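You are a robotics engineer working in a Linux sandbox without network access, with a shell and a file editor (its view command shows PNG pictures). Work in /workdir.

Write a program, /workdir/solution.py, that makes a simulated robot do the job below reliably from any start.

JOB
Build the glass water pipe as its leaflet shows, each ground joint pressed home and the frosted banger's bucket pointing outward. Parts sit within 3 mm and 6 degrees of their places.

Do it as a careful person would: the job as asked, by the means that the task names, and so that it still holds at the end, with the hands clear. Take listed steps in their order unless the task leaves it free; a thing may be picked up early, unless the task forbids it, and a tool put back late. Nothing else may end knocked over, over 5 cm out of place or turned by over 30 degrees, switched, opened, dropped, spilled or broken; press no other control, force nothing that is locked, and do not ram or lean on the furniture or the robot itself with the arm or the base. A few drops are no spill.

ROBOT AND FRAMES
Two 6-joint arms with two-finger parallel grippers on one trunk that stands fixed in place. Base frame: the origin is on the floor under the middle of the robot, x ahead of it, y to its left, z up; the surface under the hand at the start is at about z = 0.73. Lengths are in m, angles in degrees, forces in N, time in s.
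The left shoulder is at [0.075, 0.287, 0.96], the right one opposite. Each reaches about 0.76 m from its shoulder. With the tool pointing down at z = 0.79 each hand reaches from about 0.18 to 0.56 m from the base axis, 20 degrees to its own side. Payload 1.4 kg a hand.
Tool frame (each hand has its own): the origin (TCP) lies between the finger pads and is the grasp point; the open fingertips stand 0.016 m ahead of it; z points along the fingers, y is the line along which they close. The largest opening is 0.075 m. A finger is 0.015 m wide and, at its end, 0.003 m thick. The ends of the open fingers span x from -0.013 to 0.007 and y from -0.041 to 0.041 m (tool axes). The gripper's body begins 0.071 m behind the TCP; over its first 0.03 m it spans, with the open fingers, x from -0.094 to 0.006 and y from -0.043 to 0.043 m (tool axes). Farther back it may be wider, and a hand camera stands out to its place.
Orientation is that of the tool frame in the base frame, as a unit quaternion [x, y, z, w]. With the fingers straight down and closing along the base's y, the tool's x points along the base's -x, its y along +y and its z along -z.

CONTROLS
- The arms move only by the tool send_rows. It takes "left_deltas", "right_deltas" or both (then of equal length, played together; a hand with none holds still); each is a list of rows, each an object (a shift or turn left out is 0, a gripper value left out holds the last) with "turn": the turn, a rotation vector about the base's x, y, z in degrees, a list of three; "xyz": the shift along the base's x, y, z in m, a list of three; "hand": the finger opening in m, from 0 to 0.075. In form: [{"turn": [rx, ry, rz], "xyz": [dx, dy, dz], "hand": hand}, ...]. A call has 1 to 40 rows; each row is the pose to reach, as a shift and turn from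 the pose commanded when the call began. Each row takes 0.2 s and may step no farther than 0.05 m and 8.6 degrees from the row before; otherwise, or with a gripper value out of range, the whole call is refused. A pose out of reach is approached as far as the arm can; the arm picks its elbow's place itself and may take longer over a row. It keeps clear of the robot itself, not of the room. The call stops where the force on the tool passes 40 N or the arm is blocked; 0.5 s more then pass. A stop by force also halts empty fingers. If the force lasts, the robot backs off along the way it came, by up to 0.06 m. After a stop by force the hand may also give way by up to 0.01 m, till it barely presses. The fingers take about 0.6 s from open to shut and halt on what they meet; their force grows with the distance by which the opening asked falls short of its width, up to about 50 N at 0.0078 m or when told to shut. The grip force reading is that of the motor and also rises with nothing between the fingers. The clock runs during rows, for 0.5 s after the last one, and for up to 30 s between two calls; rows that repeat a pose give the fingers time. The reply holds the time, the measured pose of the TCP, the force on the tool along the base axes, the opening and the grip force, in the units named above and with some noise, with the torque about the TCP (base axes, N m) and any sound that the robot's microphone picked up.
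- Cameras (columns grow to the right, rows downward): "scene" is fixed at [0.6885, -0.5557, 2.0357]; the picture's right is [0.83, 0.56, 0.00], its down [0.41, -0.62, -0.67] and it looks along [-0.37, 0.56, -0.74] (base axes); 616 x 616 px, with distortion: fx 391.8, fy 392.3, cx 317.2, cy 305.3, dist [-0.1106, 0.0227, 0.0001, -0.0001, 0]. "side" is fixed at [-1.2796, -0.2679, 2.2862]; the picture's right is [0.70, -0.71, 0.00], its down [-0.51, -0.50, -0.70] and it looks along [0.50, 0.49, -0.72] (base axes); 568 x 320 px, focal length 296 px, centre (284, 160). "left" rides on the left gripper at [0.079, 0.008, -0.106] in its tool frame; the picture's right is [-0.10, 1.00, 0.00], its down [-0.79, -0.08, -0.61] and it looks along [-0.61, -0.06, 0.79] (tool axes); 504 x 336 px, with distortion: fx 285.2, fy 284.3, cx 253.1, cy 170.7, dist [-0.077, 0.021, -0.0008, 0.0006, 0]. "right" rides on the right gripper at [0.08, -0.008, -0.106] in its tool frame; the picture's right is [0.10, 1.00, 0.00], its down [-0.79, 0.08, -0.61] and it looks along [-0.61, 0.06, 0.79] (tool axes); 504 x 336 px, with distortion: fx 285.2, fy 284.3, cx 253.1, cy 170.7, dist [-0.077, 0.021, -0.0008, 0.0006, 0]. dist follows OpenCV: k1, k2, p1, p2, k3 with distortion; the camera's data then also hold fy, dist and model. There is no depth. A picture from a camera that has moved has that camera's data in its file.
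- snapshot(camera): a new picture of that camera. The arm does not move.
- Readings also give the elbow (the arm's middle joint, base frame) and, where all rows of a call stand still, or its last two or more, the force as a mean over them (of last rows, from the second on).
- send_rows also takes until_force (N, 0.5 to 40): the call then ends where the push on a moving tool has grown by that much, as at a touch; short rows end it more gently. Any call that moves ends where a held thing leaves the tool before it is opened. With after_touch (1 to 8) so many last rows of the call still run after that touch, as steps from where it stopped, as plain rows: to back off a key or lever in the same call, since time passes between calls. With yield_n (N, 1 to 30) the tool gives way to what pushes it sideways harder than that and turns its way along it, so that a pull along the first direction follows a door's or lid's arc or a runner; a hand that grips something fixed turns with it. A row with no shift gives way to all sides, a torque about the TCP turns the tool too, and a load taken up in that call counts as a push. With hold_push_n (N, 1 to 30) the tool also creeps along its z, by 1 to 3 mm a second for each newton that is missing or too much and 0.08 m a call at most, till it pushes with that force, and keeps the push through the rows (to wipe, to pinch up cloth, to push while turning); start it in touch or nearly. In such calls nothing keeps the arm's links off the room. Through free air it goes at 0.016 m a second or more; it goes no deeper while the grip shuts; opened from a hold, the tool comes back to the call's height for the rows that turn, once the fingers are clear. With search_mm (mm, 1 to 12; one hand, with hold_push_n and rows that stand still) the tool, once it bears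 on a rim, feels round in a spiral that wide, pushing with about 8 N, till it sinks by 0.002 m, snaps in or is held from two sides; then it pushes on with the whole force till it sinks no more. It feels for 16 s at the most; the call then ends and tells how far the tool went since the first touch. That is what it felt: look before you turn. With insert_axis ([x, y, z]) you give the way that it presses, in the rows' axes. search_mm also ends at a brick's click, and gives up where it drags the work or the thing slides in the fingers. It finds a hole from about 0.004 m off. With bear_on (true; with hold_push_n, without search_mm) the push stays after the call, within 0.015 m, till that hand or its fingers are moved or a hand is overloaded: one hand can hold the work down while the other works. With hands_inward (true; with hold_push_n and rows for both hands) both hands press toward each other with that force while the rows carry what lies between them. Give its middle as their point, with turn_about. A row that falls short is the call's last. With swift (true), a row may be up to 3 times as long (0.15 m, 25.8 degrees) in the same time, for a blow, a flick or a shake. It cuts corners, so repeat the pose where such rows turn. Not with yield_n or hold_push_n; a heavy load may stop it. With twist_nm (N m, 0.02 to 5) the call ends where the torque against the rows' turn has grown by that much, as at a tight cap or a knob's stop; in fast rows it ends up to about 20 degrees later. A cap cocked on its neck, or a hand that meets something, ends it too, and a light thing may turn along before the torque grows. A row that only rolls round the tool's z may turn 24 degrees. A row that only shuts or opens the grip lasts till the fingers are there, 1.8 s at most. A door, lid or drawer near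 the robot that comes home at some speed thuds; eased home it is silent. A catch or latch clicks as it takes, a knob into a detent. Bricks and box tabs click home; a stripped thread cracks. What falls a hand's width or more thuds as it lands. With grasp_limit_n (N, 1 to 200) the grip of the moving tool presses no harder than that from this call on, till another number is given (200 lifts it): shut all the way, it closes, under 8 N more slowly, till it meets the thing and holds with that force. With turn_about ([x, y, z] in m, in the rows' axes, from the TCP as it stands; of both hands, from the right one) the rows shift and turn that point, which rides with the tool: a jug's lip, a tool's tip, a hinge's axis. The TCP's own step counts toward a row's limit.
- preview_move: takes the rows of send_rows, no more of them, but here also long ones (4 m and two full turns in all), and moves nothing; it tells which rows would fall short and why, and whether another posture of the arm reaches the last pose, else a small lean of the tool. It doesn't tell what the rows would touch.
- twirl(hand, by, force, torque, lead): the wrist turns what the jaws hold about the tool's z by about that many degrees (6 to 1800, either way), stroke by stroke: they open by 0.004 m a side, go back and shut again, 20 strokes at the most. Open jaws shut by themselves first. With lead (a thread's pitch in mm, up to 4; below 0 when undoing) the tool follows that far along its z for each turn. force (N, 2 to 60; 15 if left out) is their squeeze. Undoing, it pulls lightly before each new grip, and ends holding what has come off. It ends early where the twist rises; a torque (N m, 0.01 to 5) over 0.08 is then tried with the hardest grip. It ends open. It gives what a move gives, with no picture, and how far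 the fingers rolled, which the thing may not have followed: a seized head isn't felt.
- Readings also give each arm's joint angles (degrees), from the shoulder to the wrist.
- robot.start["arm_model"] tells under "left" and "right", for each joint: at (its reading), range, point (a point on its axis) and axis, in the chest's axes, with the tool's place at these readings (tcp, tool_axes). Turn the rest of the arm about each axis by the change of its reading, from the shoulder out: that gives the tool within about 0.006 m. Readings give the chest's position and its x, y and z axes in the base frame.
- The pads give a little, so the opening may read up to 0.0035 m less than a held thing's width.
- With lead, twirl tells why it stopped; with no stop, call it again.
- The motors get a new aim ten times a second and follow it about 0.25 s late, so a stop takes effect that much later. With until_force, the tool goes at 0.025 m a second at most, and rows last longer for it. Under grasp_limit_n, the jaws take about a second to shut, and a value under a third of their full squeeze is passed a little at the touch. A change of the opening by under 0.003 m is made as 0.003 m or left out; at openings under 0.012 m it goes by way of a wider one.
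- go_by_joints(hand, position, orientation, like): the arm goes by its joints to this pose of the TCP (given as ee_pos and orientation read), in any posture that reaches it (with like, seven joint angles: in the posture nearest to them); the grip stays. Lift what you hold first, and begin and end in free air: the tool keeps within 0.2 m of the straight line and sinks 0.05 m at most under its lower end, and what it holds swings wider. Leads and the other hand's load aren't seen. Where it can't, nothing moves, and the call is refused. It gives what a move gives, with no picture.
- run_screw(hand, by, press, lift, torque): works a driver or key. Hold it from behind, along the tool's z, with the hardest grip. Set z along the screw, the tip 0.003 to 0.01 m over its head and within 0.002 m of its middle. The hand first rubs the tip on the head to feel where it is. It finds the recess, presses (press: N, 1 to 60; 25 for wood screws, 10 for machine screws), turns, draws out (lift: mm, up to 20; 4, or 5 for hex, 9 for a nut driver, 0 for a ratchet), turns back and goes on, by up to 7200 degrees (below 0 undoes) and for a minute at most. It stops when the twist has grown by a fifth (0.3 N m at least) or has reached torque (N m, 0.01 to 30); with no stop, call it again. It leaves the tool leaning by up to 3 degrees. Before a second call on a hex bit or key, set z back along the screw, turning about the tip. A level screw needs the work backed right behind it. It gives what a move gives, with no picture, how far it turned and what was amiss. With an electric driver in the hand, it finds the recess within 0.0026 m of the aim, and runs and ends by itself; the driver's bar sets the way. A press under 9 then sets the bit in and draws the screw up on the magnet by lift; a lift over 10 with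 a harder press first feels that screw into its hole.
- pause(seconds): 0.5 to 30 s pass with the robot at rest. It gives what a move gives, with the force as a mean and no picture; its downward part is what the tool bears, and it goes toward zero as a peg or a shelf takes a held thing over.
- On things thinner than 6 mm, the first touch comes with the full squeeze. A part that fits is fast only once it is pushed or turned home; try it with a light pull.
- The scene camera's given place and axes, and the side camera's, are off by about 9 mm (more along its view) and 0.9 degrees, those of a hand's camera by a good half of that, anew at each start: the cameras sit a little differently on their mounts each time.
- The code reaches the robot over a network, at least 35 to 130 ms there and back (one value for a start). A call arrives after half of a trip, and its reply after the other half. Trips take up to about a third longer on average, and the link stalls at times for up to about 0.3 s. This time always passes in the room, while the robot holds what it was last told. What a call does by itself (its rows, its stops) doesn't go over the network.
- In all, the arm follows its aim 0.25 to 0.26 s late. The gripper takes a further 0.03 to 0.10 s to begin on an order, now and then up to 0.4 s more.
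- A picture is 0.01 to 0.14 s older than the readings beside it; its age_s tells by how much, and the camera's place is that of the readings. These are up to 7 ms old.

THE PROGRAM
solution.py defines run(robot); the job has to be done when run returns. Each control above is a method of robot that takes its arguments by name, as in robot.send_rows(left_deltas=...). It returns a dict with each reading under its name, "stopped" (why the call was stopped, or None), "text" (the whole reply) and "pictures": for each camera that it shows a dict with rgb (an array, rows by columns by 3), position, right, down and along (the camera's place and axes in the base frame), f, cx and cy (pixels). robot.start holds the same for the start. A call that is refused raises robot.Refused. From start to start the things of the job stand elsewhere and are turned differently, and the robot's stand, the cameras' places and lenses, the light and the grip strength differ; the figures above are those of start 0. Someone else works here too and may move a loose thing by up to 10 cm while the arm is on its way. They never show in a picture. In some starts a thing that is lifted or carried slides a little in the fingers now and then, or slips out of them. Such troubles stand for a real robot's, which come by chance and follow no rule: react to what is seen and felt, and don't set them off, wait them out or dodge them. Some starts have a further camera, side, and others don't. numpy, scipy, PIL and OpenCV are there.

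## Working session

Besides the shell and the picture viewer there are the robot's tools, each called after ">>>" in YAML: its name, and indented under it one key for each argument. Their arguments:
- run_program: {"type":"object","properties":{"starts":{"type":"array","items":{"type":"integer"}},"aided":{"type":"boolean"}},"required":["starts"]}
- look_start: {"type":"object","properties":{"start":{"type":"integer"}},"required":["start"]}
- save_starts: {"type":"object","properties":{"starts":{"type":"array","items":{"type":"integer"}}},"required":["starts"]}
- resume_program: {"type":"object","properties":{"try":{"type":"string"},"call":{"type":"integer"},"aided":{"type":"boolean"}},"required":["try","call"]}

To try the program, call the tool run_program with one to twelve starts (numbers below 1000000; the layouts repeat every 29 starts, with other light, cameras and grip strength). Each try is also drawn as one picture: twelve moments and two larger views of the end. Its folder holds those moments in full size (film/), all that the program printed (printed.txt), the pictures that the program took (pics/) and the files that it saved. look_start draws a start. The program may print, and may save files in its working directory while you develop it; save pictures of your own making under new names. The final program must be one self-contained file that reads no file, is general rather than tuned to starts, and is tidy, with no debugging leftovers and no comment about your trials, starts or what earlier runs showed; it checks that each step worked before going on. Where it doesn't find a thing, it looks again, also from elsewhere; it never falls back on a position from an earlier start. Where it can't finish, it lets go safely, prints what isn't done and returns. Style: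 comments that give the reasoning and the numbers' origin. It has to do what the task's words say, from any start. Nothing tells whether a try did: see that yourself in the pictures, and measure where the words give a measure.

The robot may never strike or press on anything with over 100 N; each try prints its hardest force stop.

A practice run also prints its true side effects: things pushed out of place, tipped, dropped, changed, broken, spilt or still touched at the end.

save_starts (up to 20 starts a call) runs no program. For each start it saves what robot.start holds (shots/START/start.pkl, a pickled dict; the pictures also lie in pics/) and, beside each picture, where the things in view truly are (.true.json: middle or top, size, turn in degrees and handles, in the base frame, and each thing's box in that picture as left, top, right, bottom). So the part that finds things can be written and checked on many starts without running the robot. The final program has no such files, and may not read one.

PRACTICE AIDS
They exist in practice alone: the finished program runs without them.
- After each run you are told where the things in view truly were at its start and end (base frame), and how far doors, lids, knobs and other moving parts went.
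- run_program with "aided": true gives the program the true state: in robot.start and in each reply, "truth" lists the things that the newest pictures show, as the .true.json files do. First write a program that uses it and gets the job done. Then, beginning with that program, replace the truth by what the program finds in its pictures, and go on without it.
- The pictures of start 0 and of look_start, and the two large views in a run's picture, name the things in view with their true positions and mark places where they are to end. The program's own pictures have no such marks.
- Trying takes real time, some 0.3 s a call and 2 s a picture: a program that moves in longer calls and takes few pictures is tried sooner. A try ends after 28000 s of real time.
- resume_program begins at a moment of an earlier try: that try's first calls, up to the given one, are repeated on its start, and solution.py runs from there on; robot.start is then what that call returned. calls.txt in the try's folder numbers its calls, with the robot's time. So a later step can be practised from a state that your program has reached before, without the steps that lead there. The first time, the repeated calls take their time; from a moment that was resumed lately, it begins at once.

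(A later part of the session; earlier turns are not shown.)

View /tmp/a.png

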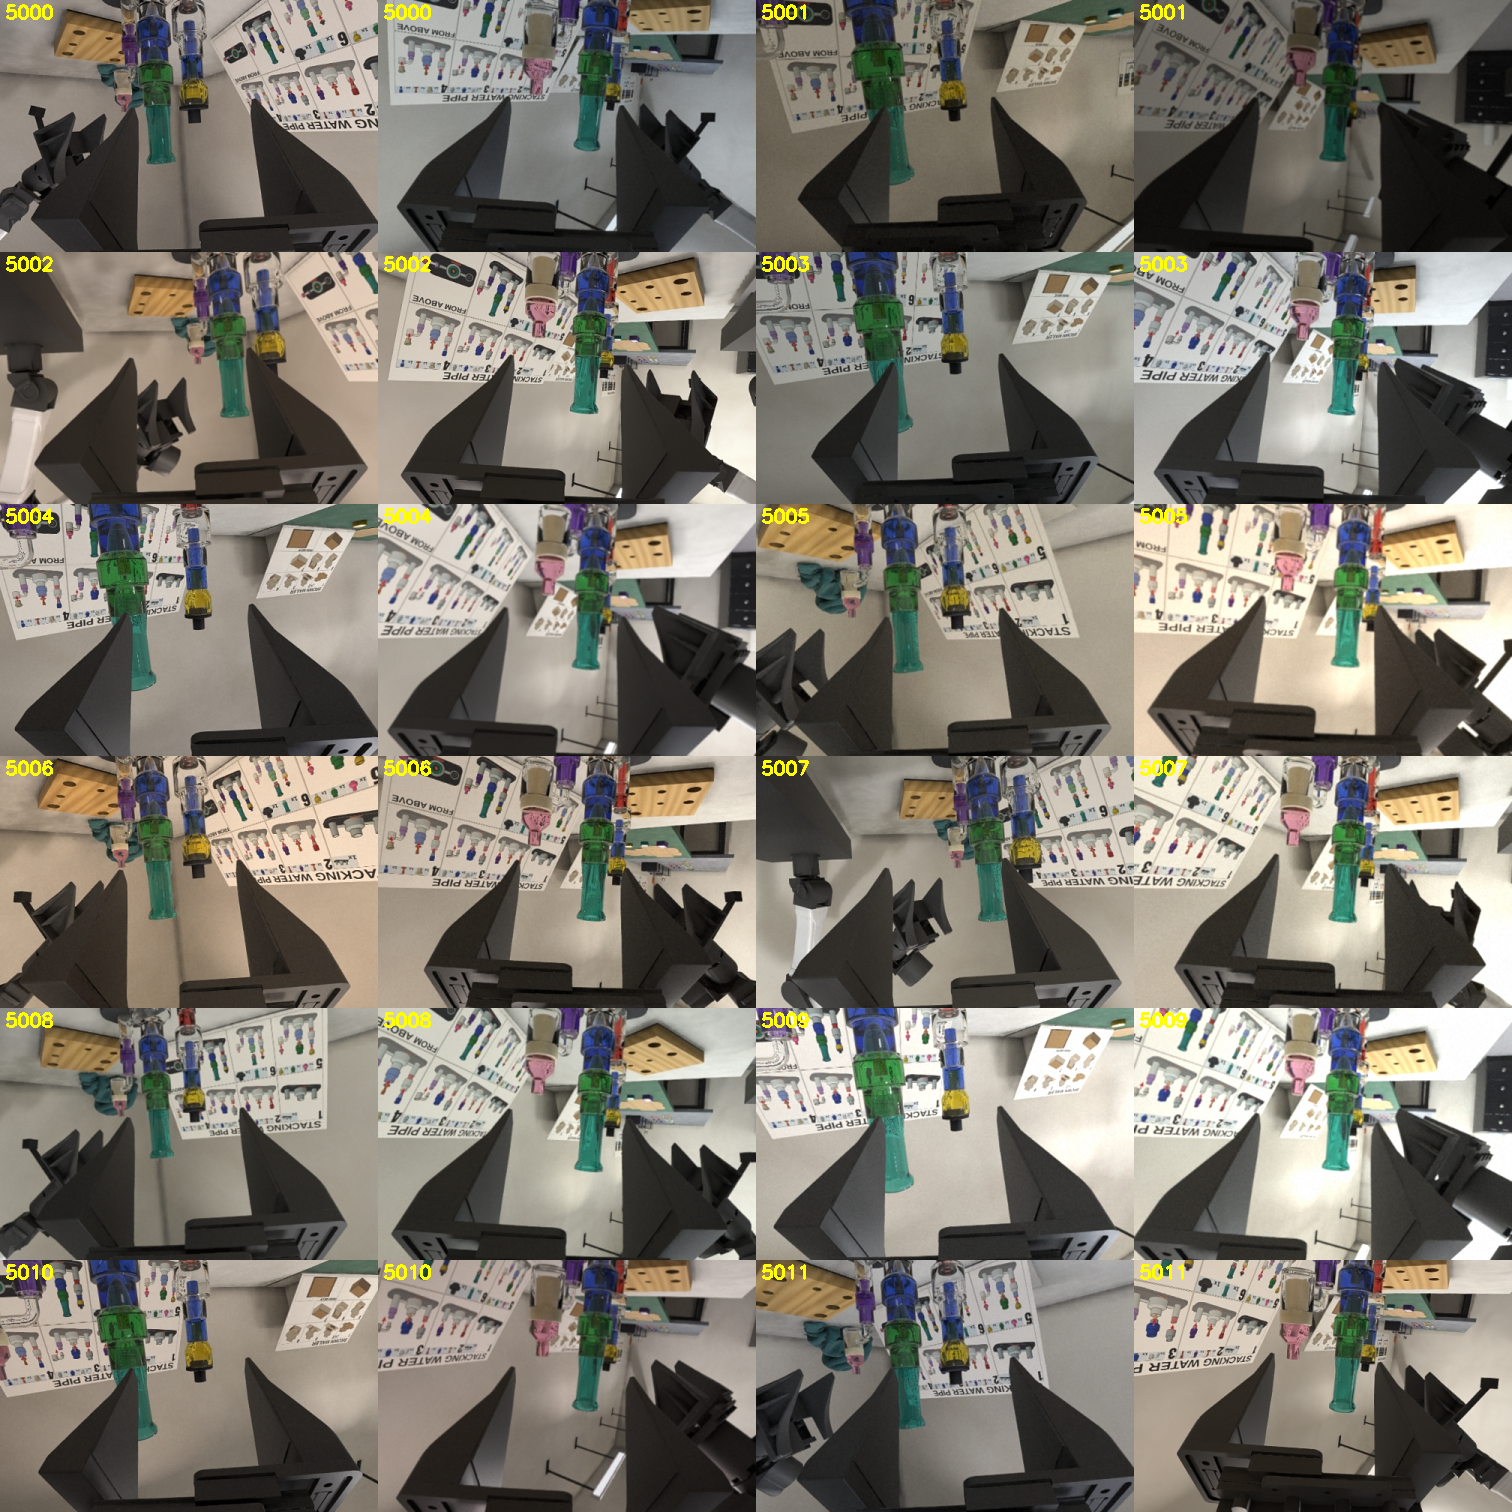

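>>> run_program:
  starts: [5012,5013,5014,5015,5016,5017,5018,5019,5020,5021,5022,5023]

```text
start 5012: the program ran to its end; ended at 870 s after 620 calls; force stops 0; side effects: none; picture: runs/024_start5012/film.png
truly, at the start (base frame, m): honeycomb diffuser middle [0.314, 0.169, 0.757], turned -100.0 degrees; honeycomb diffuser middle [0.354, -0.359, 0.757], turned -83.0 degrees; banger liner middle [0.337, -0.224, 0.752], turned -83.0 degrees; bubble cap middle [0.345, -0.291, 0.771], turned -83.0 degrees; bowl lid middle [0.326, 0.236, 0.764], turned -100.0 degrees; long downstem middle [0.437, 0.147, 0.774], turned -100.0 degrees; reclaim catcher middle [0.461, -0.209, 0.771], turned -83.0 degrees; blue chamber middle [0.477, -0.344, 0.778], turned -83.0 degrees; small ash catcher middle [0.449, 0.214, 0.777], turned -100.0 degrees; frosted banger middle [0.402, -0.241, 0.765], turned -83.0 degrees; short downstem middle [0.375, 0.158, 0.766], turned -100.0 degrees; green chamber middle [0.461, 0.281, 0.778], turned -100.0 degrees; round bowl middle [0.425, 0.393, 0.742], turned 72.0 degrees; straight mouthpiece middle [0.469, -0.277, 0.787], turned -83.0 degrees; second bamboo rack middle [0.407, -0.284, 0.744], turned -83.0 degrees; first bamboo rack middle [0.388, 0.225, 0.744], turned -100.0 degrees
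truly, at the end (base frame, m): banger liner middle [0.398, -0.153, 0.881], turned -49.0 degrees; bubble cap middle [0.398, -0.152, 0.911], turned -64.0 degrees; bowl lid middle [0.398, 0.049, 0.95], turned -120.0 degrees; long downstem middle [0.398, 0.05, 0.793], turned -104.0 degrees; reclaim catcher middle [0.398, -0.11, 0.821], turned -71.0 degrees; blue chamber middle [0.398, -0.03, 0.835], turned -12.0 degrees; small ash catcher middle [0.398, 0.05, 0.852], turned -121.0 degrees; frosted banger middle [0.398, -0.135, 0.861], turned -90.0 degrees; short downstem middle [0.398, 0.05, 0.884], turned -106.0 degrees; green chamber middle [0.398, -0.03, 0.895], turned -151.0 degrees; round bowl middle [0.398, 0.05, 0.92], turned -131.0 degrees; straight mouthpiece middle [0.398, -0.03, 0.964], turned -59.0 degrees; second bamboo rack middle [0.407, -0.284, 0.744], turned -83.0 degrees; first bamboo rack middle [0.387, 0.225, 0.744], turned -100.0 degrees; teal t-shirt middle [0.601, -0.582, 0.774], its own corners (two of the hem, then the upper outer ends) [[0.593, -0.488, 0.733], [0.62, -0.592, 0.732], [0.472, -0.501, 0.742], [0.66, -0.513, 0.731]], the middle of its top edge [0.569, -0.692, 0.734], 12% lying open
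The pipe is built.

start 5013: the program ran to its end; ended at 956 s after 696 calls; force stops 0; side effects: none; picture: runs/024_start5013/film.png
truly, at the start (base frame, m): honeycomb diffuser middle [0.366, 0.277, 0.757], turned -90.0 degrees; honeycomb diffuser middle [0.394, -0.28, 0.757], turned -87.0 degrees; banger liner middle [0.387, -0.144, 0.752], turned -87.0 degrees; bubble cap middle [0.391, -0.212, 0.771], turned -87.0 degrees; bowl lid middle [0.366, 0.345, 0.764], turned -90.0 degrees; long downstem middle [0.379, 0.473, 0.74], turned 117.0 degrees; reclaim catcher middle [0.511, -0.138, 0.771], turned -87.0 degrees; blue chamber middle [0.518, -0.274, 0.778], turned -87.0 degrees; small ash catcher middle [0.49, 0.345, 0.777], turned -90.0 degrees; frosted banger middle [0.451, -0.166, 0.765], turned -87.0 degrees; short downstem middle [0.428, 0.277, 0.766], turned -90.0 degrees; green chamber middle [0.49, 0.413, 0.778], turned -90.0 degrees; round bowl middle [0.295, 0.413, 0.742], turned 135.0 degrees; straight mouthpiece middle [0.515, -0.206, 0.787], turned -87.0 degrees; pipe base middle [0.448, 0.07, 0.772], turned -90.0 degrees; first bamboo rack middle [0.428, 0.345, 0.744], turned -90.0 degrees
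truly, at the end (base frame, m): banger liner middle [0.448, -0.053, 0.881], turned -85.0 degrees; bubble cap middle [0.448, -0.052, 0.911], turned -72.0 degrees; bowl lid middle [0.448, 0.151, 0.95], turned -124.0 degrees; long downstem middle [0.448, 0.15, 0.793], turned -178.0 degrees; reclaim catcher middle [0.448, -0.01, 0.821], turned -44.0 degrees; blue chamber middle [0.448, 0.07, 0.835], turned -66.0 degrees; small ash catcher middle [0.448, 0.15, 0.852], turned -115.0 degrees; frosted banger middle [0.448, -0.034, 0.861], turned -90.0 degrees; short downstem middle [0.448, 0.15, 0.884], turned -101.0 degrees; green chamber middle [0.448, 0.07, 0.895], turned -148.0 degrees; round bowl middle [0.448, 0.15, 0.92], turned -114.0 degrees; straight mouthpiece middle [0.448, 0.07, 0.964], turned -56.0 degrees; first bamboo rack middle [0.428, 0.345, 0.744], turned -90.0 degrees; second bamboo rack middle [0.453, -0.209, 0.744], turned -87.0 degrees; teal t-shirt middle [0.651, -0.482, 0.774], its own corners (two of the hem, then the upper outer ends) [[0.643, -0.388, 0.733], [0.67, -0.492, 0.732], [0.522, -0.401, 0.742], [0.71, -0.413, 0.731]], the middle of its top edge [0.619, -0.592, 0.734], 12% lying open
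The pipe is built.

start 5014: the program ran to its end; ended at 1022 s after 688 calls; force stops 0; side effects: none; picture: runs/024_start5014/film.png
truly, at the start (base frame, m): honeycomb diffuser middle [0.416, 0.327, 0.757], turned -90.0 degrees; honeycomb diffuser middle [0.416, -0.223, 0.757], turned -90.0 degrees; banger liner middle [0.416, -0.087, 0.752], turned -90.0 degrees; bubble cap middle [0.416, -0.155, 0.771], turned -90.0 degrees; bowl lid middle [0.416, 0.395, 0.764], turned -90.0 degrees; long downstem middle [0.353, 0.268, 0.74], turned 123.0 degrees; reclaim catcher middle [0.54, -0.087, 0.771], turned -90.0 degrees; blue chamber middle [0.54, -0.223, 0.778], turned -90.0 degrees; small ash catcher middle [0.54, 0.395, 0.777], turned -90.0 degrees; frosted banger middle [0.478, -0.112, 0.765], turned -90.0 degrees; short downstem middle [0.324, 0.521, 0.741], turned -149.0 degrees; green chamber middle [0.54, 0.463, 0.778], turned -90.0 degrees; round bowl middle [0.478, 0.395, 0.762], turned -90.0 degrees; straight mouthpiece middle [0.54, -0.155, 0.787], turned -90.0 degrees; second bamboo rack middle [0.478, -0.155, 0.744], turned -90.0 degrees; first bamboo rack middle [0.478, 0.395, 0.744], turned -90.0 degrees
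truly, at the end (base frame, m): bubble cap middle [0.498, -0.002, 0.911], turned -69.0 degrees; bowl lid middle [0.5, 0.2, 0.95], turned -113.0 degrees; long downstem middle [0.499, 0.201, 0.793], turned -163.0 degrees; reclaim catcher middle [0.498, 0.041, 0.821], turned -44.0 degrees; blue chamber middle [0.499, 0.121, 0.835], turned -61.0 degrees; small ash catcher middle [0.499, 0.201, 0.852], turned -116.0 degrees; frosted banger middle [0.498, 0.016, 0.861], turned -90.0 degrees; short downstem middle [0.499, 0.201, 0.884], turned -147.0 degrees; green chamber middle [0.499, 0.121, 0.895], turned -131.0 degrees; round bowl middle [0.499, 0.201, 0.92], turned -116.0 degrees; straight mouthpiece middle [0.499, 0.121, 0.964], turned -70.0 degrees; first bamboo rack middle [0.478, 0.395, 0.744], turned -90.0 degrees; second bamboo rack middle [0.478, -0.155, 0.744], turned -90.0 degrees
The pipe is built.

start 5015: the program ran to its end; ended at 839 s after 590 calls; force stops 0; side effects: none; picture: runs/024_start5015/film.png
truly, at the start (base frame, m): honeycomb diffuser middle [0.349, 0.113, 0.757], turned -86.0 degrees; honeycomb diffuser middle [0.404, -0.394, 0.757], turned -86.0 degrees; banger liner middle [0.394, -0.258, 0.752], turned -86.0 degrees; bubble cap middle [0.399, -0.326, 0.771], turned -86.0 degrees; bowl lid middle [0.344, 0.181, 0.764], turned -86.0 degrees; long downstem middle [0.473, 0.122, 0.774], turned -86.0 degrees; reclaim catcher middle [0.517, -0.249, 0.771], turned -86.0 degrees; blue chamber middle [0.527, -0.385, 0.778], turned -86.0 degrees; small ash catcher middle [0.467, 0.19, 0.777], turned -86.0 degrees; frosted banger middle [0.457, -0.278, 0.765], turned -86.0 degrees; short downstem middle [0.411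, 0.117, 0.766], turned -86.0 degrees; green chamber middle [0.462, 0.258, 0.778], turned -86.0 degrees; round bowl middle [0.406, 0.185, 0.762], turned -86.0 degrees; straight mouthpiece middle [0.522, -0.317, 0.787], turned -86.0 degrees; first bamboo rack middle [0.406, 0.185, 0.744], turned -86.0 degrees; second bamboo rack middle [0.461, -0.322, 0.744], turned -86.0 degrees
truly, at the end (base frame, m): banger liner middle [0.449, -0.204, 0.881], turned -33.0 degrees; bubble cap middle [0.449, -0.203, 0.911], turned -76.0 degrees; bowl lid middle [0.449, -0.001, 0.95], turned -101.0 degrees; long downstem middle [0.448, 0.0, 0.793], turned -100.0 degrees; reclaim catcher middle [0.448, -0.16, 0.821], turned -75.0 degrees; blue chamber middle [0.448, -0.08, 0.835], turned -21.0 degrees; small ash catcher middle [0.448, 0.0, 0.852], turned -62.0 degrees; frosted banger middle [0.448, -0.185, 0.861], turned -91.0 degrees; short downstem middle [0.448, 0.0, 0.884], turned -93.0 degrees; green chamber middle [0.448, -0.08, 0.895], turned -119.0 degrees; round bowl middle [0.448, 0.0, 0.92], turned -107.0 degrees; straight mouthpiece middle [0.448, -0.08, 0.964], turned -63.0 degrees; second bamboo rack middle [0.46, -0.322, 0.744], turned -86.0 degrees; first bamboo rack middle [0.405, 0.185, 0.744], turned -86.0 degrees
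The pipe is built.

start 5016: the program ran to its end; ended at 994 s after 716 calls; force stops 0; side effects: none; picture: runs/024_start5016/film.png
truly, at the start (base frame, m): honeycomb diffuser middle [0.407, 0.22, 0.74], turned -74.0 degrees; honeycomb diffuser middle [0.427, -0.275, 0.757], turned -93.0 degrees; banger liner middle [0.434, -0.139, 0.752], turned -93.0 degrees; bubble cap middle [0.43, -0.207, 0.771], turned -93.0 degrees; bowl lid middle [0.457, 0.357, 0.764], turned -86.0 degrees; long downstem middle [0.595, 0.225, 0.74], turned 80.0 degrees; reclaim catcher middle [0.557, -0.146, 0.771], turned -93.0 degrees; blue chamber middle [0.551, -0.281, 0.778], turned -93.0 degrees; small ash catcher middle [0.381, 0.418, 0.769], turned -82.0 degrees; frosted banger middle [0.494, -0.167, 0.765], turned -93.0 degrees; short downstem middle [0.523, 0.293, 0.766], turned -86.0 degrees; green chamber middle [0.576, 0.433, 0.778], turned -86.0 degrees; round bowl middle [0.519, 0.361, 0.762], turned -86.0 degrees; straight mouthpiece middle [0.554, -0.213, 0.787], turned -93.0 degrees; first bamboo rack middle [0.519, 0.361, 0.744], turned -86.0 degrees; second bamboo rack middle [0.492, -0.21, 0.744], turned -93.0 degrees
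truly, at the end (base frame, m): banger liner middle [0.499, -0.054, 0.881], turned -82.0 degrees; bubble cap middle [0.5, -0.053, 0.911], turned -72.0 degrees; bowl lid middle [0.5, 0.15, 0.95], turned -99.0 degrees; long downstem middle [0.499, 0.15, 0.793], turned -179.0 degrees; reclaim catcher middle [0.499, -0.01, 0.821], turned -49.0 degrees; blue chamber middle [0.499, 0.07, 0.835], turned -58.0 degrees; small ash catcher middle [0.499, 0.15, 0.852], turned -134.0 degrees; frosted banger middle [0.499, -0.035, 0.861], turned -90.0 degrees; short downstem middle [0.499, 0.15, 0.884], turned -106.0 degrees; green chamber middle [0.499, 0.07, 0.895], turned -130.0 degrees; round bowl middle [0.499, 0.15, 0.92], turned -110.0 degrees; straight mouthpiece middle [0.499, 0.07, 0.964], turned -69.0 degrees; first bamboo rack middle [0.519, 0.361, 0.744], turned -86.0 degrees; second bamboo rack middle [0.492, -0.21, 0.744], turned -93.0 degrees
The pipe is built.

start 5017: the program ran to its end; ended at 919 s after 654 calls; force stops 0; side effects: none; picture: runs/024_start5017/film.png
truly, at the start (base frame, m): honeycomb diffuser middle [0.343, 0.215, 0.757], turned -92.0 degrees; honeycomb diffuser middle [0.358, -0.321, 0.757], turned -103.0 degrees; banger liner middle [0.389, -0.189, 0.752], turned -103.0 degrees; bubble cap middle [0.374, -0.255, 0.771], turned -103.0 degrees; bowl lid middle [0.345, 0.283, 0.764], turned -92.0 degrees; long downstem middle [0.467, 0.212, 0.774], turned -92.0 degrees; reclaim catcher middle [0.499, -0.147, 0.745], turned -15.0 degrees; blue chamber middle [0.479, -0.349, 0.778], turned -103.0 degrees; small ash catcher middle [0.469, 0.28, 0.777], turned -92.0 degrees; frosted banger middle [0.444,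 -0.226, 0.765], turned -103.0 degrees; short downstem middle [0.405, 0.213, 0.766], turned -92.0 degrees; green chamber middle [0.471, 0.348, 0.778], turned -92.0 degrees; round bowl middle [0.407, 0.281, 0.762], turned -92.0 degrees; straight mouthpiece middle [0.494, -0.282, 0.787], turned -103.0 degrees; first bamboo rack middle [0.407, 0.281, 0.744], turned -92.0 degrees; pipe base middle [0.448, 0.02, 0.772], turned -90.0 degrees
truly, at the end (base frame, m): banger liner middle [0.448, -0.103, 0.881], turned -93.0 degrees; bubble cap middle [0.448, -0.103, 0.911], turned -82.0 degrees; bowl lid middle [0.449, 0.1, 0.95], turned -111.0 degrees; long downstem middle [0.448, 0.1, 0.793], turned -109.0 degrees; reclaim catcher middle [0.448, -0.06, 0.821], turned -157.0 degrees; blue chamber middle [0.448, 0.02, 0.835], turned -60.0 degrees; small ash catcher middle [0.448, 0.1, 0.852], turned -108.0 degrees; frosted banger middle [0.448, -0.085, 0.861], turned -90.0 degrees; short downstem middle [0.448, 0.1, 0.884], turned -107.0 degrees; green chamber middle [0.448, 0.02, 0.895], turned -138.0 degrees; round bowl middle [0.448, 0.1, 0.92], turned -113.0 degrees; straight mouthpiece middle [0.448, 0.02, 0.964], turned -56.0 degrees; first bamboo rack middle [0.407, 0.281, 0.744], turned -92.0 degrees; second bamboo rack middle [0.434, -0.269, 0.744], turned -103.0 degrees; teal t-shirt middle [0.651, -0.532, 0.774], its own corners (two of the hem, then the upper outer ends) [[0.643, -0.438, 0.733], [0.67, -0.542, 0.732], [0.522, -0.451, 0.742], [0.71, -0.463, 0.731]], the middle of its top edge [0.619, -0.642, 0.734], 12% lying open
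The pipe is built.

start 5018: the program ran to its end; ended at 1140 s after 754 calls; force stops 0; side effects: none; picture: runs/024_start5018/film.png
truly, at the start (base frame, m): honeycomb diffuser middle [0.432, 0.266, 0.757], turned -78.0 degrees; honeycomb diffuser middle [0.438, -0.287, 0.757], turned -89.0 degrees; banger liner middle [0.436, -0.151, 0.752], turned -89.0 degrees; bubble cap middle [0.437, -0.219, 0.771], turned -89.0 degrees; bowl lid middle [0.417, 0.332, 0.764], turned -78.0 degrees; long downstem middle [0.574, 0.22, 0.74], turned -96.0 degrees; reclaim catcher middle [0.56, -0.149, 0.771], turned -89.0 degrees; blue chamber middle [0.562, -0.285, 0.778], turned -89.0 degrees; small ash catcher middle [0.436, 0.501, 0.748], turned 168.0 degrees; frosted banger middle [0.498, -0.175, 0.765], turned -89.0 degrees; short downstem middle [0.492, 0.279, 0.766], turned -78.0 degrees; green chamber middle [0.525, 0.424, 0.778], turned -78.0 degrees; round bowl middle [0.389, 0.447, 0.742], turned 43.0 degrees; straight mouthpiece middle [0.561, -0.217, 0.787], turned -89.0 degrees; first bamboo rack middle [0.478, 0.345, 0.744], turned -78.0 degrees; pipe base middle [0.498, 0.07, 0.772], turned -90.0 degrees
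truly, at the end (base frame, m): banger liner middle [0.499, -0.053, 0.881], turned -89.0 degrees; bubble cap middle [0.499, -0.053, 0.911], turned -80.0 degrees; bowl lid middle [0.417, 0.332, 0.764], turned -78.0 degrees; long downstem middle [0.5, 0.15, 0.793], turned 150.0 degrees; reclaim catcher middle [0.499, -0.01, 0.821], turned -56.0 degrees; blue chamber middle [0.499, 0.07, 0.835], turned -101.0 degrees; small ash catcher middle [0.5, 0.15, 0.852], turned 178.0 degrees; frosted banger middle [0.498, -0.034, 0.861], turned -91.0 degrees; short downstem middle [0.5, 0.15, 0.884], turned -89.0 degrees; green chamber middle [0.499, 0.07, 0.895], turned -127.0 degrees; round bowl middle [0.389, 0.447, 0.742], turned 43.0 degrees; straight mouthpiece middle [0.56, -0.217, 0.787], turned -89.0 degrees; first bamboo rack middle [0.478, 0.345, 0.744], turned -78.0 degrees; second bamboo rack middle [0.499, -0.218, 0.744], turned -89.0 degrees
blue chamber: the arm was stopped on its way
round bowl: it is not where it was
round bowl: it is not where it was
round bowl: it is not where it was
round bowl: it is not where it was
round bowl: it is not where it was
round bowl: it is not where it was
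Not done: round bowl, bowl lid, straight mouthpiece

start 5019: the program ran to its end; ended at 940 s after 682 calls; force stops 0; side effects: none; picture: runs/024_start5019/film.png
truly, at the start (base frame, m): honeycomb diffuser middle [0.443, 0.205, 0.757], turned -108.0 degrees; honeycomb diffuser middle [0.483, -0.364, 0.757], turned -95.0 degrees; banger liner middle [0.495, -0.228, 0.752], turned -95.0 degrees; bubble cap middle [0.489, -0.296, 0.771], turned -95.0 degrees; bowl lid middle [0.464, 0.27, 0.764], turned -108.0 degrees; long downstem middle [0.561, 0.168, 0.774], turned -108.0 degrees; reclaim catcher middle [0.619, -0.24, 0.771], turned -95.0 degrees; blue chamber middle [0.606, -0.375, 0.778], turned -95.0 degrees; small ash catcher middle [0.582, 0.233, 0.777], turned -108.0 degrees; frosted banger middle [0.555, -0.259, 0.765], turned -95.0 degrees; short downstem middle [0.502, 0.187, 0.766], turned -108.0 degrees; green chamber middle [0.602, 0.298, 0.778], turned -108.0 degrees; round bowl middle [0.523, 0.252, 0.762], turned -107.0 degrees; straight mouthpiece middle [0.612, -0.308, 0.787], turned -95.0 degrees; first bamboo rack middle [0.523, 0.252, 0.744], turned -108.0 degrees; second bamboo rack middle [0.551, -0.302, 0.744], turned -95.0 degrees
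truly, at the end (base frame, m): banger liner middle [0.549, -0.153, 0.881], turned -82.0 degrees; bubble cap middle [0.55, -0.153, 0.911], turned -68.0 degrees; bowl lid middle [0.55, 0.05, 0.95], turned -118.0 degrees; long downstem middle [0.549, 0.05, 0.793], turned -114.0 degrees; reclaim catcher middle [0.549, -0.11, 0.821], turned -67.0 degrees; blue chamber middle [0.549, -0.03, 0.835], turned -55.0 degrees; small ash catcher middle [0.549, 0.05, 0.852], turned -129.0 degrees; frosted banger middle [0.549, -0.135, 0.861], turned -90.0 degrees; short downstem middle [0.549, 0.05, 0.884], turned -113.0 degrees; green chamber middle [0.549, -0.03, 0.895], turned -109.0 degrees; round bowl middle [0.549, 0.05, 0.92], turned -133.0 degrees; straight mouthpiece middle [0.549, -0.03, 0.964], turned -66.0 degrees; first bamboo rack middle [0.522, 0.252, 0.744], turned -108.0 degrees; second bamboo rack middle [0.55, -0.302, 0.744], turned -96.0 degrees
The pipe is built.

start 5020: the program ran to its end; ended at 861 s after 603 calls; force stops 0; side effects: none; picture: runs/024_start5020/film.png
truly, at the start (base frame, m): honeycomb diffuser middle [0.377, 0.239, 0.757], turned -77.0 degrees; honeycomb diffuser middle [0.384, -0.273, 0.757], turned -97.0 degrees; banger liner middle [0.399, -0.138, 0.752], turned -97.0 degrees; bubble cap middle [0.391, -0.206, 0.771], turned -97.0 degrees; bowl lid middle [0.361, 0.305, 0.764], turned -77.0 degrees; long downstem middle [0.497, 0.268, 0.774], turned -77.0 degrees; reclaim catcher middle [0.523, -0.153, 0.771], turned -97.0 degrees; blue chamber middle [0.507, -0.288, 0.778], turned -97.0 degrees; small ash catcher middle [0.482, 0.334, 0.777], turned -77.0 degrees; frosted banger middle [0.458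, -0.17, 0.765], turned -97.0 degrees; short downstem middle [0.437, 0.253, 0.766], turned -77.0 degrees; green chamber middle [0.466, 0.4, 0.778], turned -77.0 degrees; round bowl middle [0.421, 0.32, 0.762], turned -77.0 degrees; straight mouthpiece middle [0.515, -0.22, 0.787], turned -97.0 degrees; pipe base middle [0.448, 0.07, 0.772], turned -90.0 degrees; first bamboo rack middle [0.421, 0.32, 0.744], turned -77.0 degrees
truly, at the end (base frame, m): bubble cap middle [0.448, -0.052, 0.911], turned -79.0 degrees; bowl lid middle [0.448, 0.149, 0.95], turned -100.0 degrees; long downstem middle [0.448, 0.15, 0.793], turned -96.0 degrees; reclaim catcher middle [0.448, -0.01, 0.821], turned -99.0 degrees; blue chamber middle [0.448, 0.07, 0.835], turned -59.0 degrees; small ash catcher middle [0.448, 0.15, 0.852], turned -101.0 degrees; frosted banger middle [0.448, -0.035, 0.861], turned -90.0 degrees; short downstem middle [0.448, 0.15, 0.884], turned -81.0 degrees; green chamber middle [0.448, 0.07, 0.895], turned -119.0 degrees; round bowl middle [0.448, 0.15, 0.92], turned -102.0 degrees; straight mouthpiece middle [0.448, 0.07, 0.964], turned -64.0 degrees; first bamboo rack middle [0.421, 0.32, 0.744], turned -77.0 degrees; second bamboo rack middle [0.453, -0.213, 0.744], turned -97.0 degrees; teal t-shirt middle [0.651, -0.482, 0.774], its own corners (two of the hem, then the upper outer ends) [[0.643, -0.388, 0.733], [0.67, -0.492, 0.732], [0.522, -0.401, 0.742], [0.71, -0.413, 0.731]], the middle of its top edge [0.619, -0.592, 0.734], 12% lying open
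The pipe is built.

start 5021: the program ran to its end; ended at 907 s after 663 calls; force stops 0; side effects: none; picture: runs/024_start5021/film.png
truly, at the start (base frame, m): honeycomb diffuser middle [0.408, 0.209, 0.757], turned -88.0 degrees; honeycomb diffuser middle [0.418, -0.293, 0.757], turned -102.0 degrees; banger liner middle [0.447, -0.16, 0.752], turned -102.0 degrees; bubble cap middle [0.433, -0.226, 0.771], turned -102.0 degrees; bowl lid middle [0.405, 0.277, 0.764], turned -88.0 degrees; long downstem middle [0.532, 0.214, 0.774], turned -88.0 degrees; reclaim catcher middle [0.568, -0.186, 0.771], turned -102.0 degrees; blue chamber middle [0.539, -0.319, 0.778], turned -102.0 degrees; small ash catcher middle [0.529, 0.282, 0.777], turned -88.0 degrees; frosted banger middle [0.503, -0.197, 0.765], turned -102.0 degrees; short downstem middle [0.491, 0.435, 0.741], turned 162.0 degrees; green chamber middle [0.527, 0.35, 0.778], turned -88.0 degrees; round bowl middle [0.467, 0.279, 0.762], turned -88.0 degrees; straight mouthpiece middle [0.554, -0.253, 0.787], turned -102.0 degrees; first bamboo rack middle [0.467, 0.279, 0.744], turned -88.0 degrees; second bamboo rack middle [0.493, -0.24, 0.744], turned -102.0 degrees
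truly, at the end (base frame, m): banger liner middle [0.499, -0.104, 0.881], turned -117.0 degrees; bubble cap middle [0.5, -0.104, 0.911], turned -82.0 degrees; bowl lid middle [0.499, 0.101, 0.95], turned -101.0 degrees; long downstem middle [0.499, 0.1, 0.793], turned -99.0 degrees; reclaim catcher middle [0.499, -0.06, 0.821], turned -45.0 degrees; blue chamber middle [0.499, 0.02, 0.835], turned -131.0 degrees; small ash catcher middle [0.499, 0.1, 0.852], turned -104.0 degrees; frosted banger middle [0.498, -0.084, 0.861], turned -90.0 degrees; short downstem middle [0.499, 0.1, 0.884], turned 115.0 degrees; green chamber middle [0.499, 0.02, 0.895], turned -112.0 degrees; round bowl middle [0.499, 0.1, 0.92], turned -101.0 degrees; straight mouthpiece middle [0.499, 0.02, 0.964], turned -78.0 degrees; first bamboo rack middle [0.467, 0.279, 0.744], turned -88.0 degrees; second bamboo rack middle [0.493, -0.239, 0.744], turned -102.0 degrees
The pipe is built.

start 5022: the program ran to its end; ended at 1066 s after 734 calls; force stops 0; side effects: none; picture: runs/024_start5022/film.png
truly, at the start (base frame, m): honeycomb diffuser middle [0.43, 0.271, 0.757], turned -90.0 degrees; honeycomb diffuser middle [0.417, -0.271, 0.757], turned -95.0 degrees; banger liner middle [0.428, -0.136, 0.752], turned -95.0 degrees; bubble cap middle [0.422, -0.204, 0.771], turned -95.0 degrees; bowl lid middle [0.43, 0.339, 0.764], turned -90.0 degrees; long downstem middle [0.568, 0.223, 0.74], turned -113.0 degrees; reclaim catcher middle [0.552, -0.146, 0.771], turned -95.0 degrees; blue chamber middle [0.54, -0.282, 0.778], turned -95.0 degrees; small ash catcher middle [0.554, 0.34, 0.777], turned -90.0 degrees; frosted banger middle [0.494, -0.111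, 0.764], turned -67.0 degrees; short downstem middle [0.326, 0.462, 0.741], turned -28.0 degrees; green chamber middle [0.553, 0.408, 0.778], turned -90.0 degrees; round bowl middle [0.492, 0.34, 0.762], turned -89.0 degrees; straight mouthpiece middle [0.546, -0.214, 0.787], turned -95.0 degrees; first bamboo rack middle [0.492, 0.34, 0.744], turned -90.0 degrees; second bamboo rack middle [0.484, -0.209, 0.744], turned -95.0 degrees
truly, at the end (base frame, m): banger liner middle [0.499, -0.053, 0.881], turned -80.0 degrees; bubble cap middle [0.5, -0.053, 0.911], turned -86.0 degrees; bowl lid middle [0.499, 0.15, 0.95], turned -109.0 degrees; long downstem middle [0.499, 0.15, 0.793], turned -180.0 degrees; reclaim catcher middle [0.499, -0.01, 0.821], turned -59.0 degrees; blue chamber middle [0.499, 0.07, 0.835], turned -55.0 degrees; small ash catcher middle [0.499, 0.15, 0.852], turned -112.0 degrees; frosted banger middle [0.499, -0.034, 0.861], turned -90.0 degrees; short downstem middle [0.499, 0.15, 0.884], turned 173.0 degrees; green chamber middle [0.499, 0.07, 0.895], turned -125.0 degrees; round bowl middle [0.499, 0.15, 0.92], turned -107.0 degrees; straight mouthpiece middle [0.499, 0.07, 0.964], turned -65.0 degrees; first bamboo rack middle [0.492, 0.34, 0.744], turned -90.0 degrees; second bamboo rack middle [0.484, -0.209, 0.744], turned -95.0 degrees
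The pipe is built.

start 5023: the program ran to its end; ended at 822 s after 604 calls; force stops 0; side effects: none; picture: runs/024_start5023/film.png
truly, at the start (base frame, m): honeycomb diffuser middle [0.286, 0.221, 0.757], turned -92.0 degrees; honeycomb diffuser middle [0.317, -0.288, 0.757], turned -91.0 degrees; banger liner middle [0.32, -0.152, 0.752], turned -91.0 degrees; bubble cap middle [0.319, -0.22, 0.771], turned -91.0 degrees; bowl lid middle [0.289, 0.289, 0.764], turned -92.0 degrees; long downstem middle [0.41, 0.217, 0.774], turned -92.0 degrees; reclaim catcher middle [0.444, -0.154, 0.771], turned -91.0 degrees; blue chamber middle [0.441, -0.29, 0.778], turned -91.0 degrees; small ash catcher middle [0.353, 0.458, 0.748], turned -128.0 degrees; frosted banger middle [0.382, -0.178, 0.765], turned -91.0 degrees; short downstem middle [0.348, 0.219, 0.766], turned -92.0 degrees; green chamber middle [0.415, 0.353, 0.778], turned -92.0 degrees; round bowl middle [0.351, 0.287, 0.762], turned -92.0 degrees; straight mouthpiece middle [0.443, -0.222, 0.787], turned -91.0 degrees; second bamboo rack middle [0.381, -0.221, 0.744], turned -91.0 degrees; pipe base middle [0.398, 0.02, 0.772], turned -90.0 degrees
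truly, at the end (base frame, m): banger liner middle [0.398, -0.104, 0.881], turned -145.0 degrees; bubble cap middle [0.399, -0.104, 0.911], turned -101.0 degrees; bowl lid middle [0.398, 0.099, 0.95], turned -10.0 degrees; long downstem middle [0.398, 0.1, 0.793], turned -112.0 degrees; reclaim catcher middle [0.398, -0.06, 0.821], turned -57.0 degrees; blue chamber middle [0.398, 0.02, 0.835], turned -60.0 degrees; small ash catcher middle [0.398, 0.1, 0.852], turned 79.0 degrees; frosted banger middle [0.398, -0.085, 0.861], turned -91.0 degrees; short downstem middle [0.398, 0.1, 0.884], turned -93.0 degrees; green chamber middle [0.398, 0.02, 0.895], turned -138.0 degrees; round bowl middle [0.398, 0.1, 0.92], turned -111.0 degrees; straight mouthpiece middle [0.398, 0.02, 0.964], turned -68.0 degrees; first bamboo rack middle [0.35, 0.287, 0.744], turned -92.0 degrees; second bamboo rack middle [0.381, -0.221, 0.744], turned -91.0 degrees; teal t-shirt middle [0.601, -0.532, 0.774], its own corners (two of the hem, then the upper outer ends) [[0.593, -0.438, 0.733], [0.62, -0.542, 0.732], [0.472, -0.451, 0.742], [0.66, -0.463, 0.731]], the middle of its top edge [0.569, -0.642, 0.734], 12% lying open
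The pipe is built.
```

```bash
cd /workdir; ls runs/024_start5018/pics | grep png | tail -45 | tr '\n' ' '; python3 - <<'E'
import glob,cv2,numpy as np
fs=sorted(glob.glob('runs/024_start5018/pics/*.png'),key=lambda f:int(f.split('/')[-1].split('_')[0]))[-19:-7]
t=[]
for f in fs:
    im=cv2.imread(f);cv2.putText(im,f.split('/')[-1][:-4],(5,18),0,.6,(0,255,255),2);t.append(im)
cv2.imwrite('/tmp/a.png',np.vstack([np.hstack(t[i:i+3]) for i in range(0,12,3)]))
E
```

```text
662_right.png 671_left.png 672_right.png 676_left.png 679_left.png 687_left.png 689_left.png 690_right.png 694_left.png 695_right.png 701_left.png 702_right.png 712_left.png 713_right.png 718_right.png 721_right.png 729_right.png 732_left.png 733_right.png 736_left.png 737_right.png 742_left.png 743_right.png 747_left.png 748_right.png 751_left.png 752_right.png 756_left.png 758_left.png 761_left.png 766_left.png 768_left.png 771_left.png 776_left.png 778_left.png 781_left.png 785_left.png 787_left.png 790_left.png 795_left.png 797_left.png 800_left.png 804_left.png 806_left.png 809_left.png 
```

View /tmp/a.png

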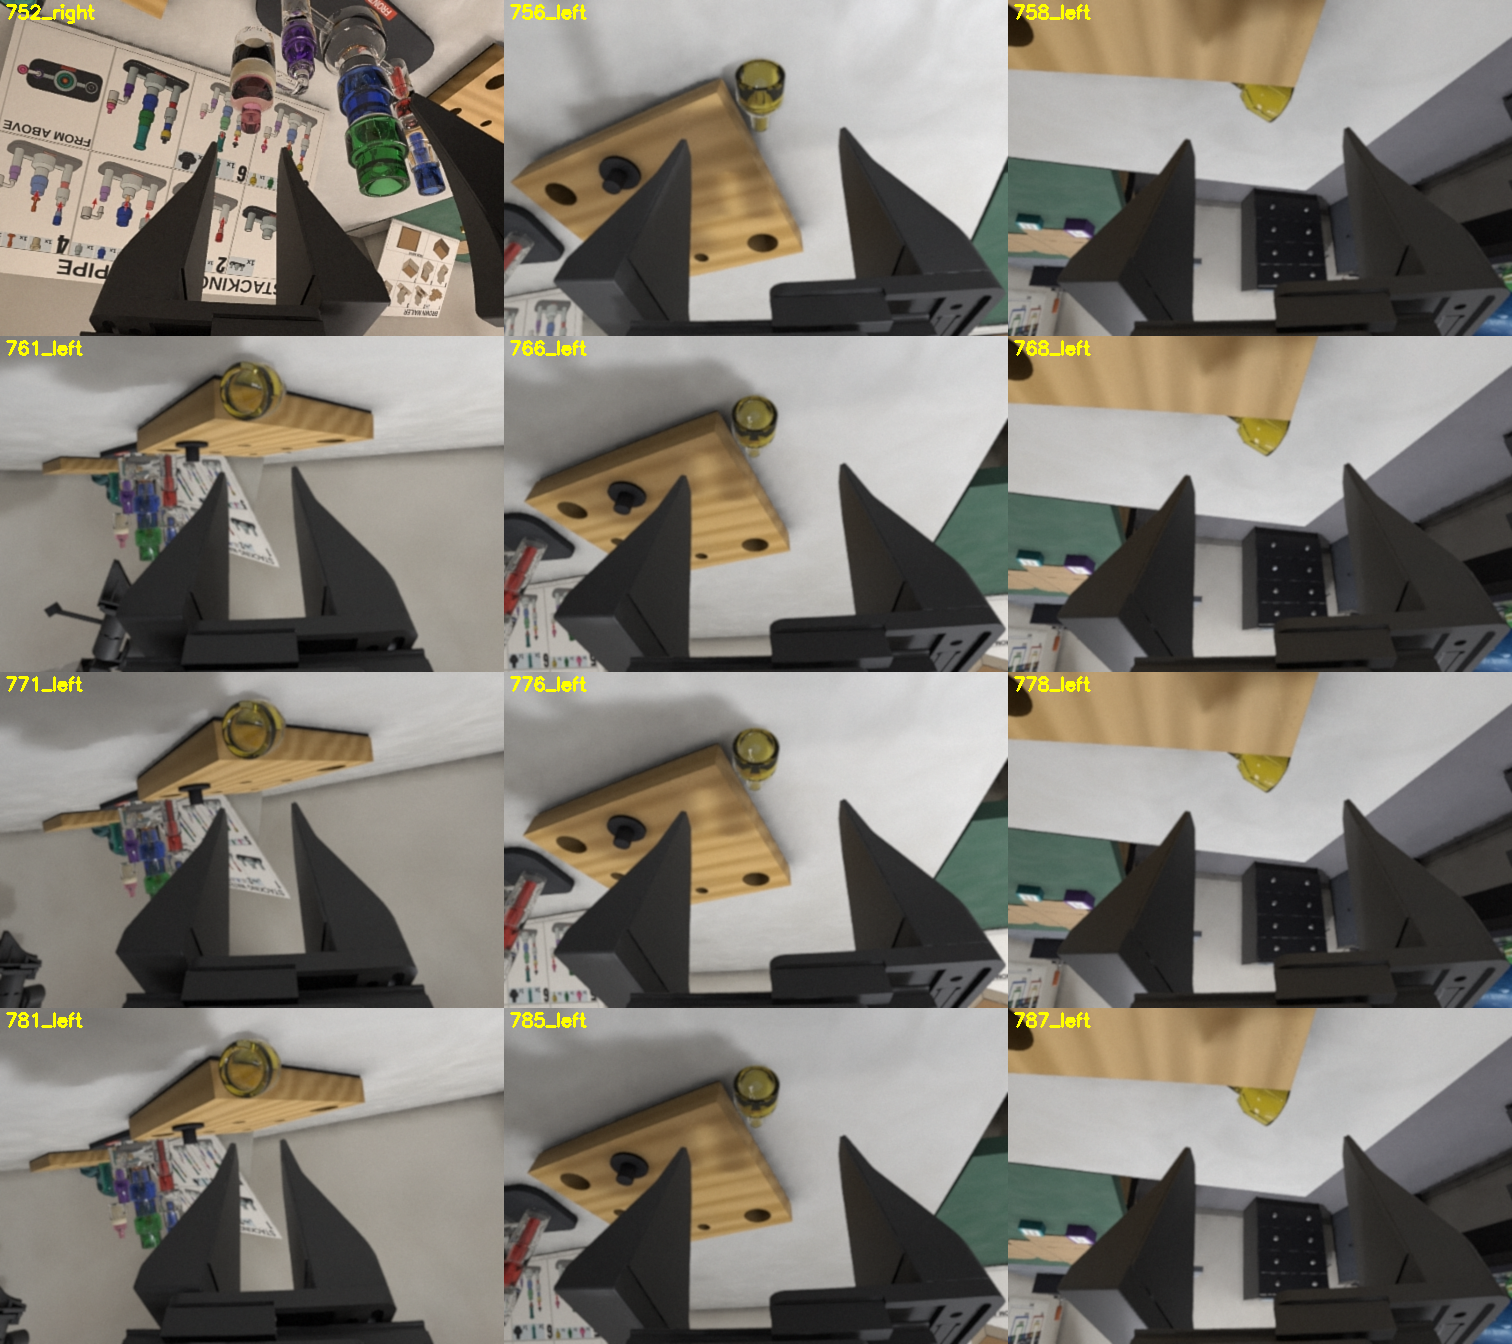

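```bash
cd /workdir && export OMP_NUM_THREADS=1 OPENBLAS_NUM_THREADS=1; cat devload.py | head -40; python3 - <<'E'
import cv2,numpy as np,glob
exec(open('old/final_a.py').read())
pal=np.array([(0,0,0),(200,200,200),(150,100,40),(60,60,90),(255,255,255),(255,0,0),(0,0,255),(0,200,0),(0,180,180),(150,0,200),(255,140,0),(255,255,0),(255,150,200),(90,90,90),(240,230,180)])
t=[]
for n in (761,771,781,790,800,809):
    im=cv2.imread('runs/024_start5018/pics/%d_left.png'%n);c=segment(im[:,:,::-1].astype(float))
    seg=cv2.resize(np.tensordot(c,pal,(0,0))[:,:,::-1].astype(np.uint8),(504,336),interpolation=cv2.INTER_NEAREST)
    t.append(np.vstack([cv2.resize(x[0:120,190:320],None,fx=2,fy=2,interpolation=cv2.INTER_NEAREST) for x in (im,seg)]))
cv2.imwrite('/tmp/a.png',np.hstack(t))
E
```

```text
import pickle,sys,glob,os,subprocess,time
_src=''.join(open(f).read() for f in sorted(glob.glob('/workdir/src/[0-9]*.py')))
open('/tmp/lib_%d.py'%os.getpid(),'w').write(_src)
exec(compile(_src,'/tmp/lib_%d.py'%os.getpid(),'exec'))
for _f in('devtruth.py','devrec.py'): exec(compile(open('/workdir/'+_f).read(),_f,'exec'))
from mont import mont
def load(run):
    p=glob.glob('/workdir/runs/%03d_*/rec.pkl'%run)[0] if isinstance(run,int) else run if run.endswith('.pkl') else '/workdir/runs/%s/rec.pkl'%run
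    return pickle.load(open(p,'rb'))
def pic(e):
    c,p=next(iter(e['pics'].items()));p=dict(p);p['rgb']=cv2.imdecode(np.frombuffer(p['rgb'],np.uint8),1);return c,p
def restore(w,st):
    for s,a in w.arms.items():
        d=st['arms'][s];a.errors=d['errors']*('version' in st) if 'pose' not in d else np.zeros(24);a.opening=d['opening'];a.set_read(d['read'])
        if 'pose' in d: a.pose,a.mount=d['pose'],d['mount']
    nodes={n.name:n for n in w.nodes}
    if st['bodies']['base'][1] is not None: w.bench=frame(st['bodies']['base'][1][:3,3])
    for b in w.bodies.values(): b.parent=b.local=None;b.missed=False
    for n,(p,l,*m) in st['bodies'].items():
        if n in w.bodies: b=w.bodies[n];b.parent=None if p is None else nodes[p];b.local=l;b.missed=bool(m and m[0])
PALETTE=np.array([(0,0,0),(200,200,200),(40,140,200),(90,60,60),(255,255,120),(0,0,255),(255,60,0),(0,160,0),(160,200,0),(200,0,130),(0,120,255),(0,255,255),(180,100,255),(120,120,120),(200,255,255)]+[(255,255,255)]*241,'u1')
def overlay(w,v,bodies=None,S=3,crop=None,spacing=3,flip=True,seg=False):
    im=cv2.resize(v.rgb[...,::-1],None,fx=S,fy=S,interpolation=cv2.INTER_CUBIC)
    im=np.clip(im.astype('f')*200/np.percentile(im,90),0,255).astype('u1')
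    if seg: im=cv2.resize((np.moveaxis(v.chances,0,2)@PALETTE[:15]).astype('u1'),im.shape[1::-1])
    P,u,n,l,o=w.outlines(v,bodies or [b for b in w.bodies.values() if not b.lost],spacing)
    if len(u):
        ok=v.edges(u,n,l,2)[1]>0
        for x,k in zip((u+.5)*S-.5,ok): cv2.circle(im,(int(x[0]*16),int(x[1]*16)),10,(0,255,255) if k else (255,0,255),-1,cv2.LINE_AA,4)
    if crop is not None:
        c,r=crop;c=np.clip((np.array(c)*S).astype(int),r*S,np.array(im.shape[1::-1])-r*S);im=im[c[1]-r*S:c[1]+r*S,c[0]-r*S:c[0]+r*S]
    return np.ascontiguousarray(im[::-1,::-1]) if flip else im
def shots(R): return [e for e in R['rec'] if e['call']=='snapshot']
class Bare(View):
    def __init__(s,arm,picture):
        global segment
        k=segment;segment=lambda rgb:np.zeros((15,1,1),"f")
        try: super().__init__(arm,picture)
        finally: segment=k
def view_of(w,e,cls=None):
```

View /tmp/a.png

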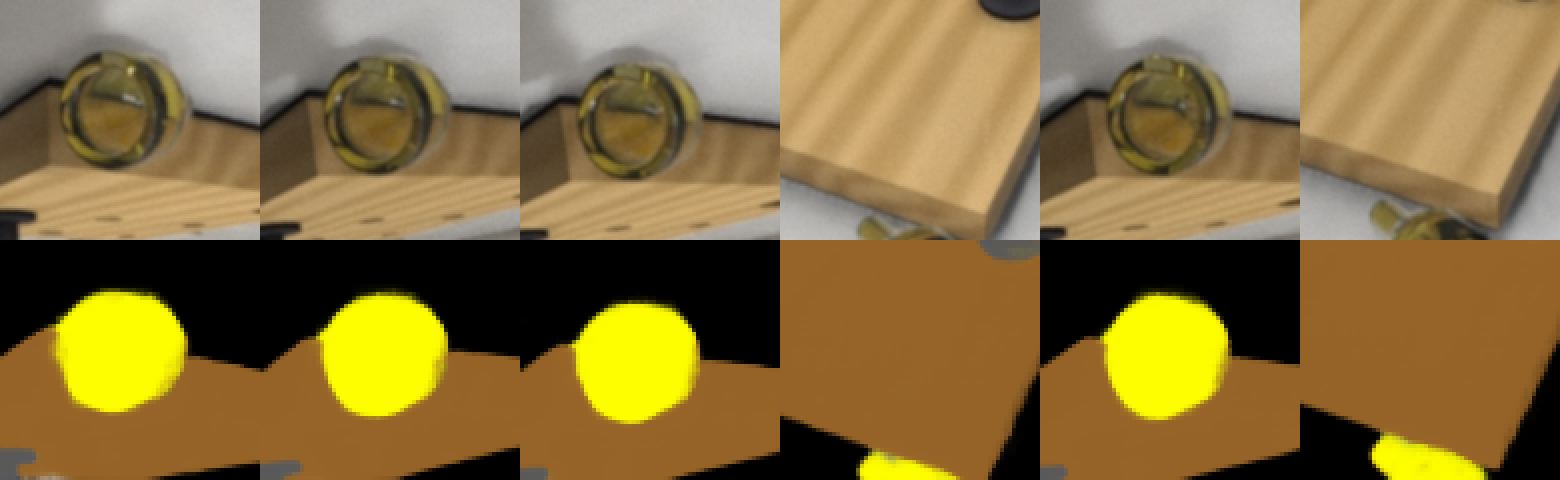

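```bash
cd /workdir && ./mk.sh devtask.py && sed -n '/===== round bowl/,/===== bowl lid/p' runs/022_start1480/log.txt | cut -c1-190 | head -24
```

```text
 574  825.3 ===== round bowl on None
 574  825.3   examine round bowl
 576  827.5     look l 0.1s ag 0.68 err[0.5 0.1 0.2 1.3] tilt true 73 est 71.5
 576  827.5     confirm round bowl True 0.68
 576  827.5   find round bowl True 0.5s [0.4 0.1 0.3 1.1]
 578  833.1     look l 0.1s ag 0.69 err[0.9 -0.0 -0.1 0.9] tilt true 73 est 72.0
 578  833.1   find round bowl True 0.9s [0.6 0.0 -0.3 1.1]
 578  833.1   plan 4.0s left table [388.8 -47.8 735.9] merit 2.61 grip [3.9 1.6 51.2] w 32+18 tilt 71->72 pick yaw -11 pitch 26 put yaw -43 pitch 27
 578  833.1   take round bowl
 581  845.5     look l 0.2s ag 0.80 err[0.7 -0.3 -0.6 1.3] tilt true 73 est 71.5
 585  848.8     look l 0.2s ag 0.87 err[1.0 -0.2 -0.3 2.2] tilt true 73 est 70.5
 588  851.3       settle True [4.3 0.2 -0.1]
 589  853.7       play l 5 F [-2.3  0.1  3.4] op 28.9 
 591  855.2     look l 0.2s ag 0.11 err[18.3 -3.3 4.1 4.0] tilt true 74 est 69.4 inhand [-2.1 0.0 17.4]
 591  855.2     confirm round bowl True 0.82
 591  855.2   set_down round bowl
 591  855.2       route left None
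 594  865.0     look l 0.2s ag 0.84 err[1.1 -0.5 -0.1 3.3] tilt true 76 est 72.3 inhand [-17.5 0.1 20.8]
 596  866.4     look l 0.2s ag 0.80 err[2.3 -1.2 -0.7 3.2] tilt true 76 est 72.3 inhand [-17.2 0.0 20.7]
 599  870.3       play l 4 F [-0.8  0.9  2.6] op 28.9 
 600  871.7       play l 4 F [-0.8  0.7  3.2] op 28.9 
 601  873.0       play l 4 F [-1.1  1.9  3.8] op 28.9 
 603  876.8   examine round bowl
 606  882.2     look r 0.2s ag 0.90 err[1.4 -0.5 0.2 -1.5] tilt true 73 est 74.7
```

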